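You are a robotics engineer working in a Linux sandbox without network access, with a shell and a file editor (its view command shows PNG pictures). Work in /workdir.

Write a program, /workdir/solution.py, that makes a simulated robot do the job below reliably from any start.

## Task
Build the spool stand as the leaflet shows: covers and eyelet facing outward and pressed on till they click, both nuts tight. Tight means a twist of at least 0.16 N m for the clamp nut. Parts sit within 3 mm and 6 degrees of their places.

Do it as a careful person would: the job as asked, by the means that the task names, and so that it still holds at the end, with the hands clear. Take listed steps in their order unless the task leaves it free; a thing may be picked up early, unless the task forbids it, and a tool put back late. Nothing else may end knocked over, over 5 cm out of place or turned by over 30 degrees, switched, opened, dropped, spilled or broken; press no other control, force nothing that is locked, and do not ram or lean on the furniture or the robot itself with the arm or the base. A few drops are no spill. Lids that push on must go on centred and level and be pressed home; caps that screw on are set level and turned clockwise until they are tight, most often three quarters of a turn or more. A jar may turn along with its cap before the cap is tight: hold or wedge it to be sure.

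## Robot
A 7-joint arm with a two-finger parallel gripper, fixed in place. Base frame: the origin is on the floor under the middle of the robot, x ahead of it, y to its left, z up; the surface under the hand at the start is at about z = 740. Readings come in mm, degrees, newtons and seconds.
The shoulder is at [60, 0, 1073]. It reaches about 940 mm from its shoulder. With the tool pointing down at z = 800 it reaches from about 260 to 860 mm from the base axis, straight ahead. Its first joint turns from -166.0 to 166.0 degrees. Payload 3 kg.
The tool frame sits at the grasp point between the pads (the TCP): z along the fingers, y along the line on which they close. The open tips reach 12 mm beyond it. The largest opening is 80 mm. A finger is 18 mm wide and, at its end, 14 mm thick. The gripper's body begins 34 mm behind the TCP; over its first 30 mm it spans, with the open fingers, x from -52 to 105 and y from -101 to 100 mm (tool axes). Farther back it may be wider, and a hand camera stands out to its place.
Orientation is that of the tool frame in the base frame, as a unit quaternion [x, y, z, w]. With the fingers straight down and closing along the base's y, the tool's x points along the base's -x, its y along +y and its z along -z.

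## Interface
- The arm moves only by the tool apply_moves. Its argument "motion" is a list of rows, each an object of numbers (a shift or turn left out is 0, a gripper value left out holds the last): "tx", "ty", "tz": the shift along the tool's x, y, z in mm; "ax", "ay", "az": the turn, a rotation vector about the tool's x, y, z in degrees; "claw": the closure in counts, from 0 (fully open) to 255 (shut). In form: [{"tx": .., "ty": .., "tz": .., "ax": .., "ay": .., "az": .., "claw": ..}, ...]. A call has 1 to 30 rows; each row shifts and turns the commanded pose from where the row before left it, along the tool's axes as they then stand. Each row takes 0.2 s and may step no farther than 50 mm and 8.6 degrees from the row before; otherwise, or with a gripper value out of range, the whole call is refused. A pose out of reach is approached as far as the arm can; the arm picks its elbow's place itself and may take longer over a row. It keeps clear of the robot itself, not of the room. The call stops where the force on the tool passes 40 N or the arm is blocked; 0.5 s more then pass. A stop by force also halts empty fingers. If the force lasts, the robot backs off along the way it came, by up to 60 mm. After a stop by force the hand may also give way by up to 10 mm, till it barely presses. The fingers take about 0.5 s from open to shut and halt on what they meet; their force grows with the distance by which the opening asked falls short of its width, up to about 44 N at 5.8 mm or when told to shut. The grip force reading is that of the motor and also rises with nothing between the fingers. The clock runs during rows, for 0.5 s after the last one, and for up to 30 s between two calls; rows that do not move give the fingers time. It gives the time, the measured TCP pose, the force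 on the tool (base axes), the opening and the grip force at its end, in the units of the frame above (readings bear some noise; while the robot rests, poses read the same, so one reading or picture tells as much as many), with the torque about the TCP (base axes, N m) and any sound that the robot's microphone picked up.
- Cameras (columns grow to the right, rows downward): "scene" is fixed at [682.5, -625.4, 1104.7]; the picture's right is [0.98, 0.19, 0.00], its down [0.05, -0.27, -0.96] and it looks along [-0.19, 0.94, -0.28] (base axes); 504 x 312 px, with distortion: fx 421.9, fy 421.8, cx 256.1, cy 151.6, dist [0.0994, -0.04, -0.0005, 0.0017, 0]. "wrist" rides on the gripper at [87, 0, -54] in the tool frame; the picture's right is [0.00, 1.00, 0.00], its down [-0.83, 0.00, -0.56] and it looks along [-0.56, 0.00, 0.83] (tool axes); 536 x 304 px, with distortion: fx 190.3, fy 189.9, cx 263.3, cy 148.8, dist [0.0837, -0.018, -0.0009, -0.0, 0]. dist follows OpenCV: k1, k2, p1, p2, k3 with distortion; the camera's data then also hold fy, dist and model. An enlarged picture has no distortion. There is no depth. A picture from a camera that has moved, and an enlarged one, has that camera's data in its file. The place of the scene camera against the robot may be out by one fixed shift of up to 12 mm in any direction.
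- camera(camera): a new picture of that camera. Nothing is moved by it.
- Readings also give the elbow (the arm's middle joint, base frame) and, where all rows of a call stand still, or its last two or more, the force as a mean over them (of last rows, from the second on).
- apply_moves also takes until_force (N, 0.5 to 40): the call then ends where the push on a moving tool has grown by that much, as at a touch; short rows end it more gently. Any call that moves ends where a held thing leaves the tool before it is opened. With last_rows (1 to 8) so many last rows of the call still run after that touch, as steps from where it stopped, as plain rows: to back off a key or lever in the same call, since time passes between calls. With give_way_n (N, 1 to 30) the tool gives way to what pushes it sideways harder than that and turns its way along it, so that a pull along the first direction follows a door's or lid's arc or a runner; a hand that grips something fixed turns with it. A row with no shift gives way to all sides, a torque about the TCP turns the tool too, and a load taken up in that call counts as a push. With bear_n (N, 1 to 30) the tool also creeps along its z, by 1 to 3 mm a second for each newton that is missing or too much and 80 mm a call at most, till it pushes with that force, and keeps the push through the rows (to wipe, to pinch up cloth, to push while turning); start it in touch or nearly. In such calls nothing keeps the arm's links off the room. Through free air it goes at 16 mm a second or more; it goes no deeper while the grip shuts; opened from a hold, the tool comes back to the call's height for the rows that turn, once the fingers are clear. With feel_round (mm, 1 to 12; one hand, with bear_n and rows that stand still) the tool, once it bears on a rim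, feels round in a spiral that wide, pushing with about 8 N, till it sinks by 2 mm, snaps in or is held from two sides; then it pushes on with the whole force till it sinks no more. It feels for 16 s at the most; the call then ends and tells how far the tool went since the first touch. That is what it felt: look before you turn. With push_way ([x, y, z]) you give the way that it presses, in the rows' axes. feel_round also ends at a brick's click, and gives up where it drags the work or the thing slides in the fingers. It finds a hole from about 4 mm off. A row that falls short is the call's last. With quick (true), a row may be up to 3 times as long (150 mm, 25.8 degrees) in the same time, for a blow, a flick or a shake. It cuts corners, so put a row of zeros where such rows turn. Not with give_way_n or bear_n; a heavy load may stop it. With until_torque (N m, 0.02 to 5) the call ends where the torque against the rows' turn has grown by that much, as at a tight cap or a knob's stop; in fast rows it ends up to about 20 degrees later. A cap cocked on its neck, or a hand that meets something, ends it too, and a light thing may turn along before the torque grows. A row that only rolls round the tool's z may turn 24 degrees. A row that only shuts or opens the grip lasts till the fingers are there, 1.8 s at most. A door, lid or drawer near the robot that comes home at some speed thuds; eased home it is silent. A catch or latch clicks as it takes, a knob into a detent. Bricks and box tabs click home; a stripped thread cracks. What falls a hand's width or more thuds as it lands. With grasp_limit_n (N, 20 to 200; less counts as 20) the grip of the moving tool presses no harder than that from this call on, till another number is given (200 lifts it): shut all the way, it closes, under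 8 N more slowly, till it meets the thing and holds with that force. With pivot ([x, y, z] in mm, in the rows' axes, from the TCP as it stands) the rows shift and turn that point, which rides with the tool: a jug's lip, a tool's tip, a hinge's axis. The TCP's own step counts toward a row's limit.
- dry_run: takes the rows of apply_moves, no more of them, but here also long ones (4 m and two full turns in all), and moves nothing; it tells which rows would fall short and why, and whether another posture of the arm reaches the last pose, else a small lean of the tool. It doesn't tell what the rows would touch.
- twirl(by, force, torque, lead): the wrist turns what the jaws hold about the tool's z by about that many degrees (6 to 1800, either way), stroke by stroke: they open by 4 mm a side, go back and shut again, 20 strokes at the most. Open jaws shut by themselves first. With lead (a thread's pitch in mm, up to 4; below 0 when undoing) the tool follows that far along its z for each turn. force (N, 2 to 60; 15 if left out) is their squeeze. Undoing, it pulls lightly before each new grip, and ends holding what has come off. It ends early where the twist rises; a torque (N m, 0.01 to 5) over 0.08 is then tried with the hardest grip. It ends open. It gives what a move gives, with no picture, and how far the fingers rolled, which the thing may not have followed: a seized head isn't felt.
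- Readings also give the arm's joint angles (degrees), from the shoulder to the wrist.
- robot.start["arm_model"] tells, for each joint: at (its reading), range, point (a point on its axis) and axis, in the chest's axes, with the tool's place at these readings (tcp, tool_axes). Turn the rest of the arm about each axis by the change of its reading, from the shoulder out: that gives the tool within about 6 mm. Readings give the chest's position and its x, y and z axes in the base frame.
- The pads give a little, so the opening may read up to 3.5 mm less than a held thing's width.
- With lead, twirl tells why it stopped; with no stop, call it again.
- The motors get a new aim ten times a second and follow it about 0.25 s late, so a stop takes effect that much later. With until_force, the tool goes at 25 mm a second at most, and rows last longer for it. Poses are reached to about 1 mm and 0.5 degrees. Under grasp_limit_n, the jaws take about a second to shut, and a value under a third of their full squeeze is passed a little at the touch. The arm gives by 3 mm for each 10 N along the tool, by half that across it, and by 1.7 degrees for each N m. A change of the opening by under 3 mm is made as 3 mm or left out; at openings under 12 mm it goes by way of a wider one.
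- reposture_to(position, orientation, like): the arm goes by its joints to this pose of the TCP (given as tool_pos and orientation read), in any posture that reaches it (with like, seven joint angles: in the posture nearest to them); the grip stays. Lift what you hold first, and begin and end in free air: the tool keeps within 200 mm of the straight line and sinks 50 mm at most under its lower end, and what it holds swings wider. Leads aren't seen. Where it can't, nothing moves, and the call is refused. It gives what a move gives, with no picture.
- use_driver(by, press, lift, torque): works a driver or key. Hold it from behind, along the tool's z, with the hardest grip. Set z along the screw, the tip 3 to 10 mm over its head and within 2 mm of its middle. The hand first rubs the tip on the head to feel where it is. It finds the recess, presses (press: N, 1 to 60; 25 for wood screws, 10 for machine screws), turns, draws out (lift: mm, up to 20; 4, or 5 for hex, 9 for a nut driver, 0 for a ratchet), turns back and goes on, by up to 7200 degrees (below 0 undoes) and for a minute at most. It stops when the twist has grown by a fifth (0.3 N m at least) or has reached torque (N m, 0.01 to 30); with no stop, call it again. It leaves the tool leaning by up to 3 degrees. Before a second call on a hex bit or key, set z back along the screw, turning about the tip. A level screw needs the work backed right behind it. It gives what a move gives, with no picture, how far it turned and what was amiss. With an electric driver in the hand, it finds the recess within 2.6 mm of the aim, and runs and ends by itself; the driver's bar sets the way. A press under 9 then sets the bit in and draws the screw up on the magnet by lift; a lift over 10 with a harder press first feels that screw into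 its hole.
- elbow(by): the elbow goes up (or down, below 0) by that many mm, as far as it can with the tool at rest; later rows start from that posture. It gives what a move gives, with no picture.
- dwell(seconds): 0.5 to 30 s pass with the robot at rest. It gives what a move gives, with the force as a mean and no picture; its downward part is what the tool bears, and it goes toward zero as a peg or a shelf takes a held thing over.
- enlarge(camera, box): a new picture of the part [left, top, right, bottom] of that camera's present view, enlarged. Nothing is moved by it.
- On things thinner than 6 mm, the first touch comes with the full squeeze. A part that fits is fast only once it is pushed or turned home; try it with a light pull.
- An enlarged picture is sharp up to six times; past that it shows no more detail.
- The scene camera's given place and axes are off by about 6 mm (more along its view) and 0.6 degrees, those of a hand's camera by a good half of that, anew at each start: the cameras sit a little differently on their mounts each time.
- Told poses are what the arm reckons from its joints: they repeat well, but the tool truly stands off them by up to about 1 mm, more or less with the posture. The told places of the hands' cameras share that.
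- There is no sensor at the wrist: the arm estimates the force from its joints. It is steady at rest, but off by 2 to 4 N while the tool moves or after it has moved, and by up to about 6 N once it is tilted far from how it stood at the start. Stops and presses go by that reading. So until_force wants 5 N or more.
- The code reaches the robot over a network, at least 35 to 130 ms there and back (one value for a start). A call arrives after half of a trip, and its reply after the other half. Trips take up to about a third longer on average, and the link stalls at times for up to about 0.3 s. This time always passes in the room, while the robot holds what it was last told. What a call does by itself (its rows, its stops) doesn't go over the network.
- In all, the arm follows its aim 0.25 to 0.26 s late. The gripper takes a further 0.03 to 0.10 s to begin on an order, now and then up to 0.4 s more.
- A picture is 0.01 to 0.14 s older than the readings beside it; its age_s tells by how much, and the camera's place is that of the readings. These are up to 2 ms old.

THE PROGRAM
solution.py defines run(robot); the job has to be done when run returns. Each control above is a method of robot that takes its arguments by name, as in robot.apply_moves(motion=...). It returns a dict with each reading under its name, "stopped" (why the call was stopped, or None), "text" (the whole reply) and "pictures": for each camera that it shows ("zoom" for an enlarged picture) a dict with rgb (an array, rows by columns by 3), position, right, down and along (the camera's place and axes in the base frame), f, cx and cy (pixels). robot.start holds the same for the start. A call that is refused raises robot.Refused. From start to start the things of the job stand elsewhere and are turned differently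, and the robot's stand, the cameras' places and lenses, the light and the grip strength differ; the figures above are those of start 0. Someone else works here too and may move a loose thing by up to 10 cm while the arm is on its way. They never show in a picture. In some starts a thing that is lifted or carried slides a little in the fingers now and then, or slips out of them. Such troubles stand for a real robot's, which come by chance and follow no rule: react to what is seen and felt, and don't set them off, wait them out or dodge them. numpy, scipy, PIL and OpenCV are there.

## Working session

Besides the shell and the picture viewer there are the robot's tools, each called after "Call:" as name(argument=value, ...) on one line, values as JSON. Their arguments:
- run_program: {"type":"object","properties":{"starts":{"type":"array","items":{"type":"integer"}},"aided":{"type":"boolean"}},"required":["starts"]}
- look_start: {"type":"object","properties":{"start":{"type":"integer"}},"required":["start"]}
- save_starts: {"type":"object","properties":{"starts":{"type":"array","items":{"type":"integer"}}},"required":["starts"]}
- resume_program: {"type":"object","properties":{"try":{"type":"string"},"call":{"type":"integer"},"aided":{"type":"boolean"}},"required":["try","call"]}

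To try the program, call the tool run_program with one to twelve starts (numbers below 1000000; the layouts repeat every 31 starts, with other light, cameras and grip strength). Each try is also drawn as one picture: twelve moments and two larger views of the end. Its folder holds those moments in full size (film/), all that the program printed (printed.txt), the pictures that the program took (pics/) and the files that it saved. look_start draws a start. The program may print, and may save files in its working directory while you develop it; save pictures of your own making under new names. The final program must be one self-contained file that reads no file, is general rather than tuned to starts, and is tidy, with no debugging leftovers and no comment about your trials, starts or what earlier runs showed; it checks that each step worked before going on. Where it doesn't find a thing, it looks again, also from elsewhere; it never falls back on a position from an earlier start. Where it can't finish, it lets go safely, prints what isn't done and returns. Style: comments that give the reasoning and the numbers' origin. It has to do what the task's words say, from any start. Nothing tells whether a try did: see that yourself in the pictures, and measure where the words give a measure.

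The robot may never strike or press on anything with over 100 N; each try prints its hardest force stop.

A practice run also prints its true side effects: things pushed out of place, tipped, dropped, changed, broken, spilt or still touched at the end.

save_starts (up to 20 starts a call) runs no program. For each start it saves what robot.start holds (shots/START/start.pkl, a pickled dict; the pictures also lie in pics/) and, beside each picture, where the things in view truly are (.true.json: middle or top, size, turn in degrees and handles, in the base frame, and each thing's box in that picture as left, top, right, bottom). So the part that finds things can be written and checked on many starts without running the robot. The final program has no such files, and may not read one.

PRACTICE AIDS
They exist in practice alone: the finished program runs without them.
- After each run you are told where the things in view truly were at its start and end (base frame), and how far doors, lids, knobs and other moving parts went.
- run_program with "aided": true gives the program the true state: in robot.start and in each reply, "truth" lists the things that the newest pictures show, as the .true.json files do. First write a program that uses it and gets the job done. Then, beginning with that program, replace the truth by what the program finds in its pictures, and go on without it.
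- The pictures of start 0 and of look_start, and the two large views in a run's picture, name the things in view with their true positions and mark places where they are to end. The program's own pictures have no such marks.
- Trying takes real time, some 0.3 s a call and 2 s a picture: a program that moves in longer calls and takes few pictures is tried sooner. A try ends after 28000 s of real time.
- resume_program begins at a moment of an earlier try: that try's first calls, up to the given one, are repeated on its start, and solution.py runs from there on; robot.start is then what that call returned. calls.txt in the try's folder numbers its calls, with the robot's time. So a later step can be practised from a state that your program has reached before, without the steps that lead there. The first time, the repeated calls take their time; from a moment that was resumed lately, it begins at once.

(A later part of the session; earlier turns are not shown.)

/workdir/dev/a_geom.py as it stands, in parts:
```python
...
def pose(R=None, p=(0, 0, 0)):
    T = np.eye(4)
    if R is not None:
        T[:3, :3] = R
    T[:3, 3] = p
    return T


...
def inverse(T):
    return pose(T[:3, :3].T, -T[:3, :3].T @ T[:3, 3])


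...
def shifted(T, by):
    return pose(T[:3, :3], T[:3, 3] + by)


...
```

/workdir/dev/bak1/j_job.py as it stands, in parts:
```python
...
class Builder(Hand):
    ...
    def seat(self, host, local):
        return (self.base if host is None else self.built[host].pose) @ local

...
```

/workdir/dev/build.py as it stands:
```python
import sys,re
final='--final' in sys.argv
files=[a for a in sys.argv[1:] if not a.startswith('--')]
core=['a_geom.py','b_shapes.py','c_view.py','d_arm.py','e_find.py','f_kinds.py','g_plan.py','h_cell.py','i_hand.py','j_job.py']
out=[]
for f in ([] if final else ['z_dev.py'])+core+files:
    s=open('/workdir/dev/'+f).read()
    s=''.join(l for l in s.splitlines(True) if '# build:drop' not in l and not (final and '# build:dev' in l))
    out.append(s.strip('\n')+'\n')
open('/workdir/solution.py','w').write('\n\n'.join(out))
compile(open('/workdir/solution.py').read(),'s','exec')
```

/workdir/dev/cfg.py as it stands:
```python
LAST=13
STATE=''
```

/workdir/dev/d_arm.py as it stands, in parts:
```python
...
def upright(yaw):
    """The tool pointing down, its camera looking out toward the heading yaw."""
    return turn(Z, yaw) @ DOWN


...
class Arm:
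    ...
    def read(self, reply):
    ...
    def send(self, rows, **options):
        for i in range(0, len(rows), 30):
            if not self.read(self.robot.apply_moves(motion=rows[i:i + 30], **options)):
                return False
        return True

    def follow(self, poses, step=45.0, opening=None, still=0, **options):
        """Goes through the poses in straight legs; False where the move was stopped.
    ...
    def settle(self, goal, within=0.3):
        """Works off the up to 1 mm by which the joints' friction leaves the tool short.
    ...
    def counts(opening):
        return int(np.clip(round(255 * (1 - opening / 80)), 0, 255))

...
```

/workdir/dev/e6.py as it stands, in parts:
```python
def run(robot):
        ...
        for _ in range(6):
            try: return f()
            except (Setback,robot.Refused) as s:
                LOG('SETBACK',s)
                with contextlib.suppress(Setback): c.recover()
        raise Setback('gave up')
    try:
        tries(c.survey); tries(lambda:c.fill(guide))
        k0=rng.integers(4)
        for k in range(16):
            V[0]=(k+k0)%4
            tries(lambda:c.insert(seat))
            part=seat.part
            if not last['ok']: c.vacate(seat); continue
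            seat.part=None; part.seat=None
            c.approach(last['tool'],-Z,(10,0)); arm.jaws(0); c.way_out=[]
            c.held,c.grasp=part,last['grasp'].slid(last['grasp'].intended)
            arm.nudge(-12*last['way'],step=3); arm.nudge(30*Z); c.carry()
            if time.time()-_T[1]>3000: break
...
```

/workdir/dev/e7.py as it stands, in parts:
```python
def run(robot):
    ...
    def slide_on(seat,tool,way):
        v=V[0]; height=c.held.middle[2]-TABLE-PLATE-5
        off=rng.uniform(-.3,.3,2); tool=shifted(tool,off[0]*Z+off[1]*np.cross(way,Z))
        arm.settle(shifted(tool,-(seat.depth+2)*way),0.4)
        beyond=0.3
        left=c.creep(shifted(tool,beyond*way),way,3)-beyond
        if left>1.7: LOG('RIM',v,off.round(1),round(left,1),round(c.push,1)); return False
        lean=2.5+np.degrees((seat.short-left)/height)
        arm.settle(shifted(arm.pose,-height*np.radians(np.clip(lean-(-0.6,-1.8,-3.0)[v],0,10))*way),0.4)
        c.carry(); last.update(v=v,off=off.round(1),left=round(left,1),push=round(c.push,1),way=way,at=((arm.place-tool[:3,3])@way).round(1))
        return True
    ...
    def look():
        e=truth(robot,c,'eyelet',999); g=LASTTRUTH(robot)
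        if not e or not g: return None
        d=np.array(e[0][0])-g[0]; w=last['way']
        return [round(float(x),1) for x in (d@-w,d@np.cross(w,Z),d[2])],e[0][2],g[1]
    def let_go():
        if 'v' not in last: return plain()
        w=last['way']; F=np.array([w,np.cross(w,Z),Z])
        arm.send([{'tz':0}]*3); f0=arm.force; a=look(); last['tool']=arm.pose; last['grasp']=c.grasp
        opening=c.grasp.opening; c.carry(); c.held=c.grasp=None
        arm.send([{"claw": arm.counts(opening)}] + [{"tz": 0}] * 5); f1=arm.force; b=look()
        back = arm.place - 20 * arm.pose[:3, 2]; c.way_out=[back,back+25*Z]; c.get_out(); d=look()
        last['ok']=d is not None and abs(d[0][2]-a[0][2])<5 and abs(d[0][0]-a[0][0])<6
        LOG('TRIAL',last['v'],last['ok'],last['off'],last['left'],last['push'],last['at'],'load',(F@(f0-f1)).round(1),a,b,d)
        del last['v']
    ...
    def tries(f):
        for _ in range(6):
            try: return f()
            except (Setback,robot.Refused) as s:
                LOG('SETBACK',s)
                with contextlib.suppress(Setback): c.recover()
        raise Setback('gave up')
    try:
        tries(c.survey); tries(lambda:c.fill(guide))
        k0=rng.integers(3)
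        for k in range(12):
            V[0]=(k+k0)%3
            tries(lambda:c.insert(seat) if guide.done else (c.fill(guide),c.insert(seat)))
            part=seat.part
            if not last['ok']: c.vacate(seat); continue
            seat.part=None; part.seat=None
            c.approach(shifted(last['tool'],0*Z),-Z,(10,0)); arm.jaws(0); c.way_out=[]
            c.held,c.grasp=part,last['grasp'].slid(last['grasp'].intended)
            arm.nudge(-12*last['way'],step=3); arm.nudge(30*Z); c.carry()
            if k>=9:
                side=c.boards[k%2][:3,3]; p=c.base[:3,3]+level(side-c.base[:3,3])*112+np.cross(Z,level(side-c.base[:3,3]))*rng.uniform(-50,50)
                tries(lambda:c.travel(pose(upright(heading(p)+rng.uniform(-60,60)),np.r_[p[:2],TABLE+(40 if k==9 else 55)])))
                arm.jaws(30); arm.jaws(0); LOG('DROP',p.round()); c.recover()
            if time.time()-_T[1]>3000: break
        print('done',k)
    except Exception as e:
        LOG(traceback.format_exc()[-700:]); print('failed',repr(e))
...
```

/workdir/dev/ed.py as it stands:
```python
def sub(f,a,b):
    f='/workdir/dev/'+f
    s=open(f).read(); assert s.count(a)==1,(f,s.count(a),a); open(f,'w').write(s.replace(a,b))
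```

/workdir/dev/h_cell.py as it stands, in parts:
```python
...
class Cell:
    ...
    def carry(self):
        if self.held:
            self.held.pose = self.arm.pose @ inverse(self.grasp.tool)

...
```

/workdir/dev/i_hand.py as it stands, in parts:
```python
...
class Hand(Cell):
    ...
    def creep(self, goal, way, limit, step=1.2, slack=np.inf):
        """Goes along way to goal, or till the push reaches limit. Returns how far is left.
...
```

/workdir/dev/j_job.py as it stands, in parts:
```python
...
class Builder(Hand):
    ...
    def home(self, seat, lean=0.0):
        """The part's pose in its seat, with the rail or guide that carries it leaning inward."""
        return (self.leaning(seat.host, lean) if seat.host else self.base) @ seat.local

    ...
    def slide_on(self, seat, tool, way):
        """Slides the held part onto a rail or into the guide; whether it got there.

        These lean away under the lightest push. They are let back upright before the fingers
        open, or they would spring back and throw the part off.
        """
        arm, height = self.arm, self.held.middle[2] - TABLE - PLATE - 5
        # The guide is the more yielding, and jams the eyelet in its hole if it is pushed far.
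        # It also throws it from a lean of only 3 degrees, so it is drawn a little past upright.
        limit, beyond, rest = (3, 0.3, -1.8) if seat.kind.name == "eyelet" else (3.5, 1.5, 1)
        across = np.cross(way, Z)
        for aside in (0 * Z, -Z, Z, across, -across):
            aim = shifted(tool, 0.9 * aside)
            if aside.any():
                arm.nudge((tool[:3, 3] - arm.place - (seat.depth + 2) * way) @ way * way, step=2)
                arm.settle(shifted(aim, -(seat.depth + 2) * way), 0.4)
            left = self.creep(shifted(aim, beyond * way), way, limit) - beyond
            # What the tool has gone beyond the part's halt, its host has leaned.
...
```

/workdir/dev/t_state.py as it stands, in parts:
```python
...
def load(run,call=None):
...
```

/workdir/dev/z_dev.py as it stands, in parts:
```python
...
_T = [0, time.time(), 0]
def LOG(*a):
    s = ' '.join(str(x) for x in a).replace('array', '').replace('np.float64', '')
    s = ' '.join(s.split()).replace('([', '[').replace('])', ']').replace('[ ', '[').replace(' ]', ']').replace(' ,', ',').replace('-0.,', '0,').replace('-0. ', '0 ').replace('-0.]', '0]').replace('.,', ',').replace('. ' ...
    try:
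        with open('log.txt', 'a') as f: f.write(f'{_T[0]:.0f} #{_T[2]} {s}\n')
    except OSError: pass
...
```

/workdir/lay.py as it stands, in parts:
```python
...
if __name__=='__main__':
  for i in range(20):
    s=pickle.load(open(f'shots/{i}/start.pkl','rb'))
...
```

```bash
cd /workdir/dev; python3 - <<'EOF'
from ed import sub
sub('j_job.py','''        # It also throws it from a lean of only 3 degrees, so it is drawn a little past upright.
        limit, beyond, rest = (3, 0.3, -1.8) if''','''        limit, beyond, rest = (3, 0.3, 2) if''')
s=open('e7.py').read()
a=s.index("        off=rng.uniform"); b=s.index("        c.carry(); last.update")
s=s[:a]+'''        off=np.zeros(2); T0,T1=c.home(seat,0),c.home(seat,2.5); flat=T0@inverse(T1)@tool; w0=T0[:3,:3]@seat.way
        if v==3:
            tool=pose(flat[:3,:3],flat[:3,3]+height*np.radians(2.5)*w0); way=w0
        arm.settle(shifted(tool,-(seat.depth+2)*way),0.4)
        beyond=0.3 if v<3 else -0.3
        left=c.creep(shifted(tool,beyond*way),way,3)-beyond
        if left>1.7: LOG('RIM',v,round(left,1),round(c.push,1)); return False
        lean=2.5+np.degrees((seat.short-left)/height)
        if v==0: arm.settle(shifted(arm.pose,-height*np.radians(np.clip(lean-2,0,10))*way),0.4)
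        else:
            goal=shifted(flat,-(seat.short+0.2)*w0-0.4*Z)
            if v<3: arm.follow([shifted(arm.pose,-height*np.radians(np.clip(lean-2.5,0,10))*way),goal],step=1,still=1)
            arm.settle(goal,0.3)
'''+s[b:]
s=s.replace("""        arm.send([{"claw": arm.counts(opening)}] + [{"tz": 0}] * 5); f1""","""        if last['v']!=1:
            arm.send([{"claw":255}]+[{"tz":0}]*4,grasp_limit_n=20); last['off']=np.array([arm.opening,arm.reply['grasp_force']])
            arm.send([{"claw":arm.counts(arm.opening+3.2)}]+[{"tz":0}]*3,grasp_limit_n=20)
        arm.send([{"claw": arm.counts(opening)}] + [{"tz": 0}] * 5,grasp_limit_n=200); f1""")
s=s.replace("        d=np.array(e[0][0])-g[0]; w=last['way']","        d=np.array(e[0][0])-g[0]; w=last['way']; last['e']=np.array(e[0][0],float)")
s=s.replace("a=look(); last['tool']=arm.pose;","a=look(); e0=last['e']; last['tool']=arm.pose;")
s=s.replace("        last['ok']=d is","        last['moved']=(last['e']-e0)@w*w\n        last['ok']=d is")
s=s.replace("shifted(last['tool'],0*Z)","shifted(last['tool'],last['moved']*0.8)")
a=s.index("            if k>=9:"); b=s.index("            if time.time()")
s=s[:a]+s[b:]
s=s.replace("k0=rng.integers(3)","k0=rng.integers(4)").replace("range(12)","range(20)").replace("(k+k0)%3","(k+k0)%4").replace("for _ in range(6):","for _ in range(4):")
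s=s.replace("            if time.time()-_T[1]>3000: break\n","").replace("            V[0]=","            if _T[2]>1150: break\n            V[0]=")
open('e8.py','w').write(s)
open('t22.py','w').write(r'''
import glob,re,collections,sys,itertools,numpy as np
S=collections.defaultdict(list)
for d in sorted(glob.glob(f'/workdir/runs/{sys.argv[1]}_start*')):
    ev=[]
    for l in open(d+'/log.txt'):
        w=l.split()
        if ' TRIAL ' in l:
            m=re.findall(r'\[([^\]]*)\] (\d+) (\d+)\)',l); load=[float(x) for x in re.findall(r'load \[([^\]]*)\]',l)[0].split()]
            d0=float(m[0][0].split()[0])+17*np.radians(90-int(m[0][2]))
            S[int(w[3])].append((w[4]=='True',int(m[0][2]),d0,float(m[-1][0].split()[0]) if len(m)==3 else np.nan,load[2],int(m[0][1]))); ev.append(w[3] if w[4]=='True' else 'FELL'+w[3])
            if w[4]!='True' and len(sys.argv)>2: print(d[-2:],' '.join(w[3:])[:90])
        elif ' RIM ' in l: ev.append('rim'+w[3])
        elif 'SETBACK' in l: ev.append('!')
    print(d[-2:],' '.join(ev)[:150])
for v in sorted(S):
    a=np.array(S[v],float); ok=a[:,0]==1
    print(v,len(a),'fell',int((~ok).sum()),'tilt',dict(sorted(collections.Counter(a[:,1].astype(int).tolist()).items())),'etilt',a[:,5].mean().round(1),'d0',a[:,2].mean().round(1),a[:,2].std().round(1),'moved',(a[ok,3]-a[ok,2]).mean().round(2),(a[ok,3]-a[ok,2]).std().round(2),'Fz',np.percentile(a[:,4],[10,50,90]).round(1))
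''')
EOF
python3 t22.py 037 | tail -4; python3 t22.py 038 | tail -3; python3 build.py cfg.py x0.py e8.py; sed -n 22,42p e8.py
```

```text
0 18 fell 3 tilt {86: 3, 87: 9, 88: 3, 89: 3} etilt 87.7 d0 8.3 0.7 moved 0.93 0.98 Fz [-0.6 -0.1  0.4]
1 15 fell 5 tilt {80: 1, 83: 1, 85: 2, 86: 6, 87: 3, 88: 1, 89: 1} etilt 88.1 d0 8.4 1.3 moved 0.76 1.76 Fz [-0.2  1.   3.4]
2 18 fell 4 tilt {81: 1, 82: 1, 85: 2, 86: 6, 87: 6, 88: 2} etilt 88.0 d0 9.1 1.5 moved 0.04 1.91 Fz [-0.2  0.   2.7]
3 18 fell 4 tilt {82: 1, 85: 1, 86: 4, 87: 5, 88: 6, 89: 1} etilt 88.1 d0 8.8 1.0 moved 0.34 0.99 Fz [-0.7 -0.1  0.4]
0 26 fell 7 tilt {85: 1, 86: 1, 87: 8, 88: 7, 89: 8, 91: 1} etilt 88.0 d0 9.0 1.1 moved 0.02 0.58 Fz [-0.9 -0.2  0.5]
1 25 fell 10 tilt {86: 1, 87: 3, 88: 6, 89: 9, 90: 6} etilt 88.1 d0 9.6 0.7 moved -0.24 0.9 Fz [-0.3 -0.1  0.1]
2 27 fell 20 tilt {88: 6, 89: 10, 90: 11} etilt 87.7 d0 10.0 0.6 moved -0.33 0.51 Fz [-0.7 -0.2  0.1]
    c.slide_on=slide_on
    plain=c.let_go
    def look():
        e=truth(robot,c,'eyelet',999); g=LASTTRUTH(robot)
        if not e or not g: return None
        d=np.array(e[0][0])-g[0]; w=last['way']; last['e']=np.array(e[0][0],float)
        return [round(float(x),1) for x in (d@-w,d@np.cross(w,Z),d[2])],e[0][2],g[1]
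    def let_go():
        if 'v' not in last: return plain()
        w=last['way']; F=np.array([w,np.cross(w,Z),Z])
        arm.send([{'tz':0}]*3); f0=arm.force; a=look(); e0=last['e']; last['tool']=arm.pose; last['grasp']=c.grasp
        opening=c.grasp.opening; c.carry(); c.held=c.grasp=None
        if last['v']!=1:
            arm.send([{"claw":255}]+[{"tz":0}]*4,grasp_limit_n=20); last['off']=np.array([arm.opening,arm.reply['grasp_force']])
            arm.send([{"claw":arm.counts(arm.opening+3.2)}]+[{"tz":0}]*3,grasp_limit_n=20)
        arm.send([{"claw": arm.counts(opening)}] + [{"tz": 0}] * 5,grasp_limit_n=200); f1=arm.force; b=look()
        back = arm.place - 20 * arm.pose[:3, 2]; c.way_out=[back,back+25*Z]; c.get_out(); d=look()
        last['moved']=(last['e']-e0)@w*w
        last['ok']=d is not None and abs(d[0][2]-a[0][2])<5 and abs(d[0][0]-a[0][0])<6
        LOG('TRIAL',last['v'],last['ok'],last['off'],last['left'],last['push'],last['at'],'load',(F@(f0-f1)).round(1),a,b,d)
        del last['v']
```

```bash
cd /workdir/dev; ls; cat e8.py; ls ../runs | tail -5
```

```text
a_geom.py
b_shapes.py
bak1
bak2
bak3
bak4
build.py
c_view.py
cfg.py
d_arm.py
e1.py
e2.py
e3.py
e4.py
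e5.py
e6.py
e7.py
e8.py
e_find.py
ed.py
f_kinds.py
fit0.pkl
fit1.pkl
g_plan.py
h_cell.py
i_hand.py
j_job.py
k_run.py
log.txt
mk.py
old_arm.py
p1.py
p2.py
rect.py
show.sh
t1.py
t10.py
t11.py
t12.py
t13.py
t14.py
t15.py
t16.py
t17.py
t18.py
t19.py
t2.py
t20.py
t21.py
t22.py
t3.py
t4.py
t5.py
t6.py
t7.py
t8.py
t9.py
t_bench.py
t_col.py
t_dims.py
t_dims2.py
t_find.py
t_find2.py
t_find3.py
t_grasps.py
t_ik.py
t_lib.py
t_m.py
t_plan.py
t_shapes0.py
t_state.py
tr.py
trace.txt
x0.py
x1.py
x2.py
x3.py
x4.py
x5.py
x_lib.py
z_dev.py
def run(robot):
    import traceback
    robot,c=restore(robot); arm=c.arm; rng=np.random.default_rng(int(abs(arm.place[0])*10))
    guide,seat=c.seats[11:13]; V=[0]; last={}
    def slide_on(seat,tool,way):
        v=V[0]; height=c.held.middle[2]-TABLE-PLATE-5
        off=np.zeros(2); T0,T1=c.home(seat,0),c.home(seat,2.5); flat=T0@inverse(T1)@tool; w0=T0[:3,:3]@seat.way
        if v==3:
            tool=pose(flat[:3,:3],flat[:3,3]+height*np.radians(2.5)*w0); way=w0
        arm.settle(shifted(tool,-(seat.depth+2)*way),0.4)
        beyond=0.3 if v<3 else -0.3
        left=c.creep(shifted(tool,beyond*way),way,3)-beyond
        if left>1.7: LOG('RIM',v,round(left,1),round(c.push,1)); return False
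        lean=2.5+np.degrees((seat.short-left)/height)
        if v==0: arm.settle(shifted(arm.pose,-height*np.radians(np.clip(lean-2,0,10))*way),0.4)
        else:
            goal=shifted(flat,-(seat.short+0.2)*w0-0.4*Z)
            if v<3: arm.follow([shifted(arm.pose,-height*np.radians(np.clip(lean-2.5,0,10))*way),goal],step=1,still=1)
            arm.settle(goal,0.3)
        c.carry(); last.update(v=v,off=off.round(1),left=round(left,1),push=round(c.push,1),way=way,at=((arm.place-tool[:3,3])@way).round(1))
        return True
    c.slide_on=slide_on
    plain=c.let_go
    def look():
        e=truth(robot,c,'eyelet',999); g=LASTTRUTH(robot)
        if not e or not g: return None
        d=np.array(e[0][0])-g[0]; w=last['way']; last['e']=np.array(e[0][0],float)
        return [round(float(x),1) for x in (d@-w,d@np.cross(w,Z),d[2])],e[0][2],g[1]
    def let_go():
        if 'v' not in last: return plain()
        w=last['way']; F=np.array([w,np.cross(w,Z),Z])
        arm.send([{'tz':0}]*3); f0=arm.force; a=look(); e0=last['e']; last['tool']=arm.pose; last['grasp']=c.grasp
        opening=c.grasp.opening; c.carry(); c.held=c.grasp=None
        if last['v']!=1:
            arm.send([{"claw":255}]+[{"tz":0}]*4,grasp_limit_n=20); last['off']=np.array([arm.opening,arm.reply['grasp_force']])
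            arm.send([{"claw":arm.counts(arm.opening+3.2)}]+[{"tz":0}]*3,grasp_limit_n=20)
        arm.send([{"claw": arm.counts(opening)}] + [{"tz": 0}] * 5,grasp_limit_n=200); f1=arm.force; b=look()
        back = arm.place - 20 * arm.pose[:3, 2]; c.way_out=[back,back+25*Z]; c.get_out(); d=look()
        last['moved']=(last['e']-e0)@w*w
        last['ok']=d is not None and abs(d[0][2]-a[0][2])<5 and abs(d[0][0]-a[0][0])<6
        LOG('TRIAL',last['v'],last['ok'],last['off'],last['left'],last['push'],last['at'],'load',(F@(f0-f1)).round(1),a,b,d)
        del last['v']
    c.let_go=let_go
    def tries(f):
        for _ in range(4):
            try: return f()
            except (Setback,robot.Refused) as s:
                LOG('SETBACK',s)
                with contextlib.suppress(Setback): c.recover()
        raise Setback('gave up')
    try:
        tries(c.survey); tries(lambda:c.fill(guide))
        k0=rng.integers(4)
        for k in range(20):
            if _T[2]>1150: break
            V[0]=(k+k0)%4
            tries(lambda:c.insert(seat) if guide.done else (c.fill(guide),c.insert(seat)))
            part=seat.part
            if not last['ok']: c.vacate(seat); continue
            seat.part=None; part.seat=None
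            c.approach(shifted(last['tool'],last['moved']*0.8),-Z,(10,0)); arm.jaws(0); c.way_out=[]
            c.held,c.grasp=part,last['grasp'].slid(last['grasp'].intended)
            arm.nudge(-12*last['way'],step=3); arm.nudge(30*Z); c.carry()
        print('done',k)
    except Exception as e:
        LOG(traceback.format_exc()[-700:]); print('failed',repr(e))
_LT=[None]
def truth(robot,c,name,near=70):
    r=robot.enlarge(camera='wrist',box=[90,30,440,228]); _LT[0]=r.get('truth',[])
    return [(t['centre'],t['yaw'],t['tilt']) for t in _LT[0] if name in t['name']]
def LASTTRUTH(robot):
    g=[(np.array(t['centre']),t['tilt']) for t in _LT[0] if t['name'].endswith('guide')]
    return g[0] if g else None
038_start42
038_start43
038_start44
038_start45
038_start46
```

```bash
cd /workdir/dev; cat j_job.py
```

```text
from i_hand import *  # build:drop


# ---------------------------------------------------------------- the leaflet's steps

class Seat:
    """A place in the stand.

    host: the seat of the part that carries it, or None on the base. local: the part's pose there.
    way, depth: the direction in the part's frame along which it goes in, and how far.
    short: how far before the seat it halts under a light push. finish: what then makes it fast.
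    """

    def __init__(self, kind, host, local, way, depth, short=0.0, finish=None):
        self.kind = next(k for k in KINDS if k.name == kind)
        self.host, self.local, self.way, self.depth = host, local, way, depth
        self.short, self.finish = short, finish
        self.part, self.done, self.misses = None, False, 0


class Builder(Hand):
    def __init__(self, robot):
        super().__init__(robot)
        sides = (1, -1)
        rails = [Seat("rail", None, pose(axes(y=Z, z=s * X), (s * 21.4, 0, PLATE)), -Y, 12)
                 for s in sides]
        # The pads are wider than a bearing and meet the rail just before it does.
        bearings = [Seat("bearing", rail, pose(p=(s * PIN_X, PIN_Y, 5.15)), -Z, 12.85, 1.5)
                    for rail in rails for s in sides]
        # A cover is squeezed near its middle, where the rail is thick enough to back it.
        press_cover = functools.partial(self.squeeze, point=(15, 27, 9.3), thick=18.5)
        covers = [Seat("cover", rail, pose(p=(0, 12.4, 13.25)), -Z, 4.75, 1.5, press_cover)
                  for rail in rails]
        bar = Seat("bar", None, pose(p=SHOULDER * Z), -Z, STUD_TOP - SHOULDER)
        # The thread takes when a nut is 6 mm above the bar.
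        nuts = [Seat("nut", None, pose(p=(s * POST_X, 0, SHOULDER + 8)), -Z, 12, 6, self.tighten)
                for s in sides]
        guide = Seat("guide", None, pose(axes(y=Z, z=-Y), (0, SOCKET_Y + 5, PLATE)), -Y, 12)
        press_eyelet = functools.partial(self.squeeze, point=(0, 48, 9.2), thick=19)
        eyelet = Seat("eyelet", guide, pose(p=(0, 45, 2.9)), -Z, 7.1, 1.5, press_eyelet)
        self.seats = rails + bearings + covers + [bar] + nuts + [guide, eyelet]
        self.leeway = 40    # mm that the base may be slid, well within the 5 cm that the task allows

    def build(self):
        """Fills the seats in the leaflet's order, going back to any that a part has left."""
        setbacks = collections.Counter()
        while seat := next((s for s in self.seats if not s.done), None):
            step = seat if self.surveyed else "survey"
            try:
                if step is seat:
                    MARK(self, seat)  # build:dev
                    self.fill(seat)
                else:
                    self.survey()
            except (Setback, self.robot.Refused) as setback:
                LOG('SETBACK', setback)  # build:dev
                setbacks[step] += 1
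                if setbacks[step] == (10 if step is seat else 3):
                    raise
                with contextlib.suppress(Setback, self.robot.Refused):
                    self.recover()

    def withdraw(self):
        """Sets down whatever is still held, and lifts the hand clear."""
        def set_down():
            if self.held:
                self.put_away()

        def last_resort():
            if self.held:
                self.arm.nudge((TABLE - self.arm.place[2]) * Z, step=5, until_force=6)
                self.let_go()

        def lift():
            self.arm.nudge(max(0, TABLE + 160 - self.arm.place[2]) * Z, step=20)

        self.bumped = False
        for step in (self.recover, set_down, self.get_out, last_resort, lift):
            with contextlib.suppress(Setback, self.robot.Refused):
                step()

    def fill(self, seat):
        if not self.held and not any(s.part for s in self.seats):
            self.draw_base_near()
        if seat.part is None:
            if seat.kind.name == "cover" and not self.held:
                # Once the cover has clicked on there is no getting at the bearings.
                self.confirm([s for s in self.seats if s.host is seat.host and s.done])
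            self.insert(seat)
        if seat.finish:
            seat.finish(seat)
        self.confirm([seat])
        seat.done = True

    def draw_base_near(self):
        """Slides the base by its near post, if the arm could hardly reach over the far one."""
        arm = self.arm
        posts = np.array([self.base @ pose(DOWN, (s * POST_X, 0, 26)) for s in (1, -1)])
        spare = arm.reach.posture(posts)[0]
        if spare.min() > 25 or self.leeway < 5:
            return
        way = level(arm.reach.shoulder - posts[spare.argmin(), :3, 3])
        tools = np.array([posts[spare.argmax()] @ pose(turn(Z, a)) for a in (0, 180)])
        hold = inverse(self.base) @ tools[self.planner().hand_cost(tools).argmin()]
        self.travel(shifted(self.base @ hold, 55 * Z), 24)
        self.locate_base(self.base[:3, 3])
        self.approach(self.base @ hold, -Z, (24, 0))
        arm.jaws(0)
        before = arm.place
        # It slides at about 8 N.
        arm.nudge(way * min(self.leeway, 38 - spare.min()), step=4, until_force=25)
        self.leeway -= np.linalg.norm(arm.place - before)
        self.place_base(shifted(self.base, (arm.place - before) * (1, 1, 0)))
        arm.jaws(24)
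        self.way_out = [arm.place + 50 * Z]
        self.get_out()
        self.find_base_again()

    # ---- where things belong

    def home(self, seat, lean=0.0):
        """The part's pose in its seat, with the rail or guide that carries it leaning inward."""
        return (self.leaning(seat.host, lean) if seat.host else self.base) @ seat.local

    def leaning(self, seat, lean):
        """A rail or guide tipped inward in its socket, about the middle of its foot."""
        T = seat.part.pose
        return turned(T, turn(-T[:3, 0], lean - np.degrees(np.arcsin(T[2, 2]))), apply(T, 5 * Y))

    def locate_host(self, seat):
        """Looks at the base, and at the rail or guide, which have play in their sockets."""
        view = self.locate_base(self.home(seat)[:3, 3])
        if seat.host:
            part = seat.host.part
            T, quality = best_fit(part.shape, [self.leaning(seat.host, a) for a in (-2.5, 0, 2.5)], [view],
                                  (0.4, 0.15, 0.7, 1.5, 0.5, 0.3), (1.5, 1, 0.7, 0.5),
                                  self.screens(part), part.pose[:3, :3])
            LOG('  host', round(quality, 2), (apply(inverse(part.pose) @ T, seat.local[:3, 3]) - seat.local[:3, 3]).round(2), rotation_vector((inverse(self.home(seat.host)) @ T)[:3, :3]).round(1))  # build:dev
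            SHOW('host', view, [(part.shape, T), (BASE, self.base)], self.screens(part))  # build:dev
            KEEP('host', view, kind=part.kind.name, T=T, base=self.base, tool=self.arm.pose, opening=self.arm.opening)  # build:dev
            if quality < 0.3:
                seat.host.done = False
                raise Setback(f"the {part.kind.name} isn't in its place")
            part.pose, part.seat = T, inverse(self.base) @ T
        return view

    def confirm(self, seats):
        """Looks whether these parts, all on one side, are in their seats; in doubt, from elsewhere."""
        if self.held:
            self.put_away()
        middle = np.mean([apply(self.home(s), s.kind.shape.middle) for s in seats], axis=0)
        # An end of the bar or a nut shows from any side, the others best from outside.
        faced = seats[0].kind.built_up is Y
        out = self.home(seats[0])[:3, 2] if faced else -middle
        asides = np.arange(-80, 81, 20) if faced else np.arange(-180, 180, 20)
        tools = np.array([pose(upright(heading(-out) + a), (*middle[:2], TABLE + 100)) for a in asides])
        cost = (self.planner().hand_cost(tools) + faced * (asides / 50) ** 2
                + [swing(T, self.arm.pose) / 200 for T in tools])
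        for _ in range(2):
            self.travel(tools[cost.argmin()], 80)
            cost += 20 * (abs(wrap(asides - asides[cost.argmin()])) < 40)
            self.locate_host(seats[0])
            # A bearing that is still on its pin gets pushed home by the cover.
            astray = {seat: off for seat in seats
                      if (off := self.sight(seat)) > (7 if seat.kind.name == "bearing" else 2.5)}
            if not (seats := list(astray)):
                return
        for seat, off in astray.items():
            seat.done = False
            if np.isinf(off) or not seat.finish:
                self.vacate(seat)
        raise Setback(f"the {seats[0].kind.name} isn't in its seat")

    def sight(self, seat):
        """How far a part is seen to be from its seat; infinite if it isn't seen at all."""
        part, shape = seat.part, seat.kind.shape
        home = seat.host.part.pose @ seat.local if seat.host else self.home(seat)
        way = home[:3, :3] @ seat.way
        view = self.close_up(apply(home, shape.hull), 10)
        fits = [fit(shape, shifted(home, -out * way), [view], (0.5, 0.5, 0.5, 1.5, 1, 1),
                    (1.5, 1, 0.7, 0.5), self.screens(part), home[:3, :3])
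                for out in np.arange(0, seat.depth, 2)]
        offs = [np.linalg.norm(apply(T, shape.middle) - apply(home, shape.middle)) for T, _ in fits]
        # The arm has felt it go in, so a place farther out has to fit clearly better.
        best = np.argmax([quality - 0.12 * (off > 2.5) for (_, quality), off in zip(fits, offs)])
        T, quality = fits[best]
        LOG('  confirm', seat.kind.name, round(quality, 2), (apply(inverse(home) @ T, shape.middle) - shape.middle).round(1), rotation_vector((inverse(home) @ T)[:3, :3]).round(1))  # build:dev
        SHOW('confirm', view, [(shape, T)], self.screens(part))  # build:dev
        KEEP('confirm', view, kind=part.kind.name, T=T, home=home, tool=self.arm.pose, opening=self.arm.opening)  # build:dev
        # A rail is dark, and so are its shadows, which leaves few of its edges to be found.
        if quality < (0.3 if shape is RAIL else 0.4):
            return np.inf
        part.pose, part.seat = T, inverse(self.base) @ T
        return offs[best]

    def vacate(self, seat):
        for other in self.seats:
            if other.part and other.host is seat:
                self.vacate(other)
        self.forget(seat.part)
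        seat.part, seat.done = None, False

    # ---- building in

    def insert(self, seat):
        """Fetches a part, slides it in as far as it goes under a light push, and lets go."""
        arm, kind = self.arm, seat.kind
        spins = [pose(turn(Z, a)) for a in range(0, 360, 15 if kind.name == "nut" else 360)]
        goals = self.home(seat) @ np.array(spins)
        part = self.fetch(kind, goals)
        spin = spins[self.planner(part).hand_cost(goals @ self.grasp.tool, 2).argmin()]
        way = self.home(seat)[:3, :3] @ seat.way
        self.travel(shifted(self.home(seat) @ spin @ self.grasp.tool, 42 * Z - (seat.depth + 4) * way))
        self.inspect()
        if not self.grasp.final:
            raise Setback(f"the {kind.name} has slid in the fingers")
        self.locate_host(seat)
        # A rail or guide tips 2.5 degrees before its socket holds it, so the part comes at that lean.
        home = self.home(seat, 2.5)
        tool, way = home @ spin @ self.grasp.tool, home[:3, :3] @ seat.way
        self.approach(shifted(tool, -(seat.depth + 4) * way), -Z, (12, 3, 0))
        arm.settle(shifted(tool, -(seat.depth + 3) * way), 0.4)
        self.way_out.insert(0, arm.place)
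        LOG('  before', ((arm.place - tool[:3, 3]) @ tool[:3, :3]).round(2), rotation_vector(arm.pose[:3, :3] @ tool[:3, :3].T).round(2), arm.joints)  # build:dev
        if not (self.slide_on if seat.host else self.lower_in)(seat, tool, way):
            seat.misses += 1
            # A second miss suggests that the part doesn't lie in the fingers as it seems to.
            self.grasp.known = seat.misses % 2 == 1
            raise Setback(f"the {kind.name} didn't go in")
        self.let_go()
        seat.part = part
        part.pose = shifted(self.home(seat), -seat.short * way)
        part.seat = inverse(self.base) @ part.pose

    def lower_in(self, seat, tool, way):
        """Lowers the held part into a socket or over a stud; whether it got there."""
        left = self.creep(shifted(tool, 3 * way), way, 4, slack=3 + seat.short + 2) - 3
        LOG('  left', round(left, 2), round(self.push, 1))  # build:dev
        self.ease(way)
        return left < seat.short + 2.5

    def slide_on(self, seat, tool, way):
        """Slides the held part onto a rail or into the guide; whether it got there.

        These lean away under the lightest push. They are let back upright before the fingers
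        open, or they would spring back and throw the part off.
        """
        arm, height = self.arm, self.held.middle[2] - TABLE - PLATE - 5
        # The guide is the more yielding, and jams the eyelet in its hole if it is pushed far.
        limit, beyond, rest = (3, 0.3, 2) if seat.kind.name == "eyelet" else (3.5, 1.5, 1)
        across = np.cross(way, Z)
        for aside in (0 * Z, -Z, Z, across, -across):
            aim = shifted(tool, 0.9 * aside)
            if aside.any():
                arm.nudge((tool[:3, 3] - arm.place - (seat.depth + 2) * way) @ way * way, step=2)
                arm.settle(shifted(aim, -(seat.depth + 2) * way), 0.4)
            left = self.creep(shifted(aim, beyond * way), way, limit) - beyond
            # What the tool has gone beyond the part's halt, its host has leaned.
            lean, gap = 2.5 + np.degrees((seat.short - left) / height), seat.short + left
            # An eyelet on the rim halts 4 mm early. A cover's way is too short to tell by that.
            if seat.kind.name != "eyelet":
                seen, gap = self.gap(seat)
                LOG('  by feel', round(lean, 1), 'seen', round(seen, 1))  # build:dev
                lean = max(lean, seen)
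            LOG('  left', round(left, 2), round(self.push, 1), 'lean', round(lean, 1), 'gap', round(gap, 1))  # build:dev
            # A bearing that is more than half on stays there, and the cover takes it home.
            if gap < (4.5 if seat.kind.name == "bearing" else seat.short + 1.7):
                arm.settle(shifted(arm.pose, -height * np.radians(np.clip(lean - rest, 0, 9)) * way), 0.4)
                self.carry()
                LOG('  eased', np.round(self.gap(seat), 1), self.arm.force)  # build:dev
                return True
        return False

    def gap(self, seat):
        """How far the rail or guide leans inward, and how far the held part is from home on it."""
        host = seat.host.part
        view = self.close_up(np.vstack([apply(p.pose, p.shape.hull) for p in (host, self.held)]))
        starts = [self.leaning(seat.host, a) for a in range(-2, 15, 2)]
        T = best_fit(host.shape, starts, [view], (0.3, 0.15, 0.4, 1.2, 0.7, 0.3), (1, 0.7, 0.5),
                     self.screens(host), host.pose[:3, :3])[0]
        SHOW('gap', view, [(host.shape, T), (self.held.shape, self.held.pose)], self.screens(host))  # build:dev
        middle = apply(inverse(T @ seat.local), self.held.middle) - seat.kind.shape.middle
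        return np.degrees(np.arcsin(T[2, 2])), middle[2]

    def squeeze(self, seat, point, thick):
        """Presses a push fit home between the jaws: the stand is too light to push against.

        point: the TCP in the frame of the rail or guide. thick: the two together, once home.
        """
        def tools():
            T = seat.host.part.pose
            # Where the leaflet is near, the hand has to lean away from it a little.
            return np.array([pose(turn(T[:3, 0], -lean) @ axes(y=s * level(T[:3, 2]), z=-Z), apply(T, point))
                             for lean in (0, 5, 10) for s in (1, -1)])

        arm = self.arm
        cost = self.planner().hand_cost(tools(), 1) + np.repeat((0, 5, 10), 2)
        if np.isinf(cost).all():
            raise Setback(f"no room to press the {seat.kind.name} on")
        self.travel(shifted(tools()[cost.argmin()], 50 * Z), thick + 16)
        self.locate_host(seat)
        self.approach(tools()[cost.argmin()], -Z, (10, 0))
        clicks = arm.clicks
        for opening in (thick + 7, thick + 3.5, thick, 0):
            squeezed = arm.jaws(opening)
            LOG('  squeeze', opening, arm.opening, arm.reply['grasp_force'], arm.force, arm.clicks)  # build:dev
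        for opening in (thick + 4, thick + 12):
            arm.jaws(opening)
        self.get_out()
        if squeezed < thick - 3:
            self.vacate(seat)
            raise Setback(f"the {seat.kind.name} has fallen off")
        # With no click, it must have clicked already: the catch holds it 1.4 mm farther out.
        if arm.clicks == clicks and squeezed > thick + 0.6:
            raise Setback(f"the {seat.kind.name} didn't click")

    def tighten(self, seat):
        """Screws a nut down till the twist has thrice risen to 0.2 N m, a quarter over what is asked.

        The reading is rough, so a last stroke follows in which the pads slip on the knurl under
        the hardest grip. That takes 0.2 to 0.3 N m, too little to harm the thread.
        """
        arm = self.arm
        # The tips stay 5 mm over the bar, and so clear the cover's slope as they come round.
        place = self.home(seat)[:3, 3] + (TIP + 5) * Z
        tools = np.array([pose(upright(-yaw), place) for yaw in range(0, 360, 5)])
        tools = tools[np.argsort(arm.reach.posture(tools)[3])]
        free = ndimage.label(self.planner(seat.part).hand_cost(tools) < 14)[0]
        arc = tools[free == np.bincount(free, minlength=2)[1:].argmax() + 1][1:-1]
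        # A twirl may swing either way from where it begins, so that is the middle of the free arc.
        stroke = min(5 * (len(arc) // 2), 150)
        if stroke < 30:
            raise Setback("no room to turn the nut")
        self.travel(shifted(arc[len(arc) // 2], 25 * Z), 30)
        self.locate_base(place)
        start = pose(arc[len(arc) // 2][:3, :3], self.home(seat)[:3, 3] + (TIP + 5) * Z)
        self.approach(start, -Z, (8, 0))
        stops = 0
        # The nut needs five and a half turns; after nine, only slipping pads can be the reason.
        for _ in range(9 * 360 // stroke):
            arm.settle(start, 0.5)
            if not 19 < arm.jaws(0) < 26:
                arm.jaws(32)
                self.vacate(seat)
                raise Setback("the nut isn't on its stud")
            # Its own sideways pull has centred the fingers on the nut.
            start[:2, 3] += 0.5 * (arm.place - start[:3, 3])[:2]
            if stops == 3:
                break
            arm.read(self.robot.twirl(by=stroke, force=15, torque=0.2, lead=1))
            stops += "twist" in str(arm.reply["stopped"])
            LOG('  twirl', stroke, arm.reply.get('fingers rolled'), arm.reply.get('strokes'), stops, arm.opening, arm.force, arm.place, arm.joints)  # build:dev
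            arm.jaws(31)
            self.move(arm.sweep(arm.pose, start))
        arm.jaws(0)
        arm.send([{"az": 6.0}] * (min(stroke, 60) // 6) + [{"tz": 0}] * 2)
        LOG('  slip', arm.torque, arm.reply['grasp_force'])  # build:dev
        arm.jaws(31)
        self.get_out()
```

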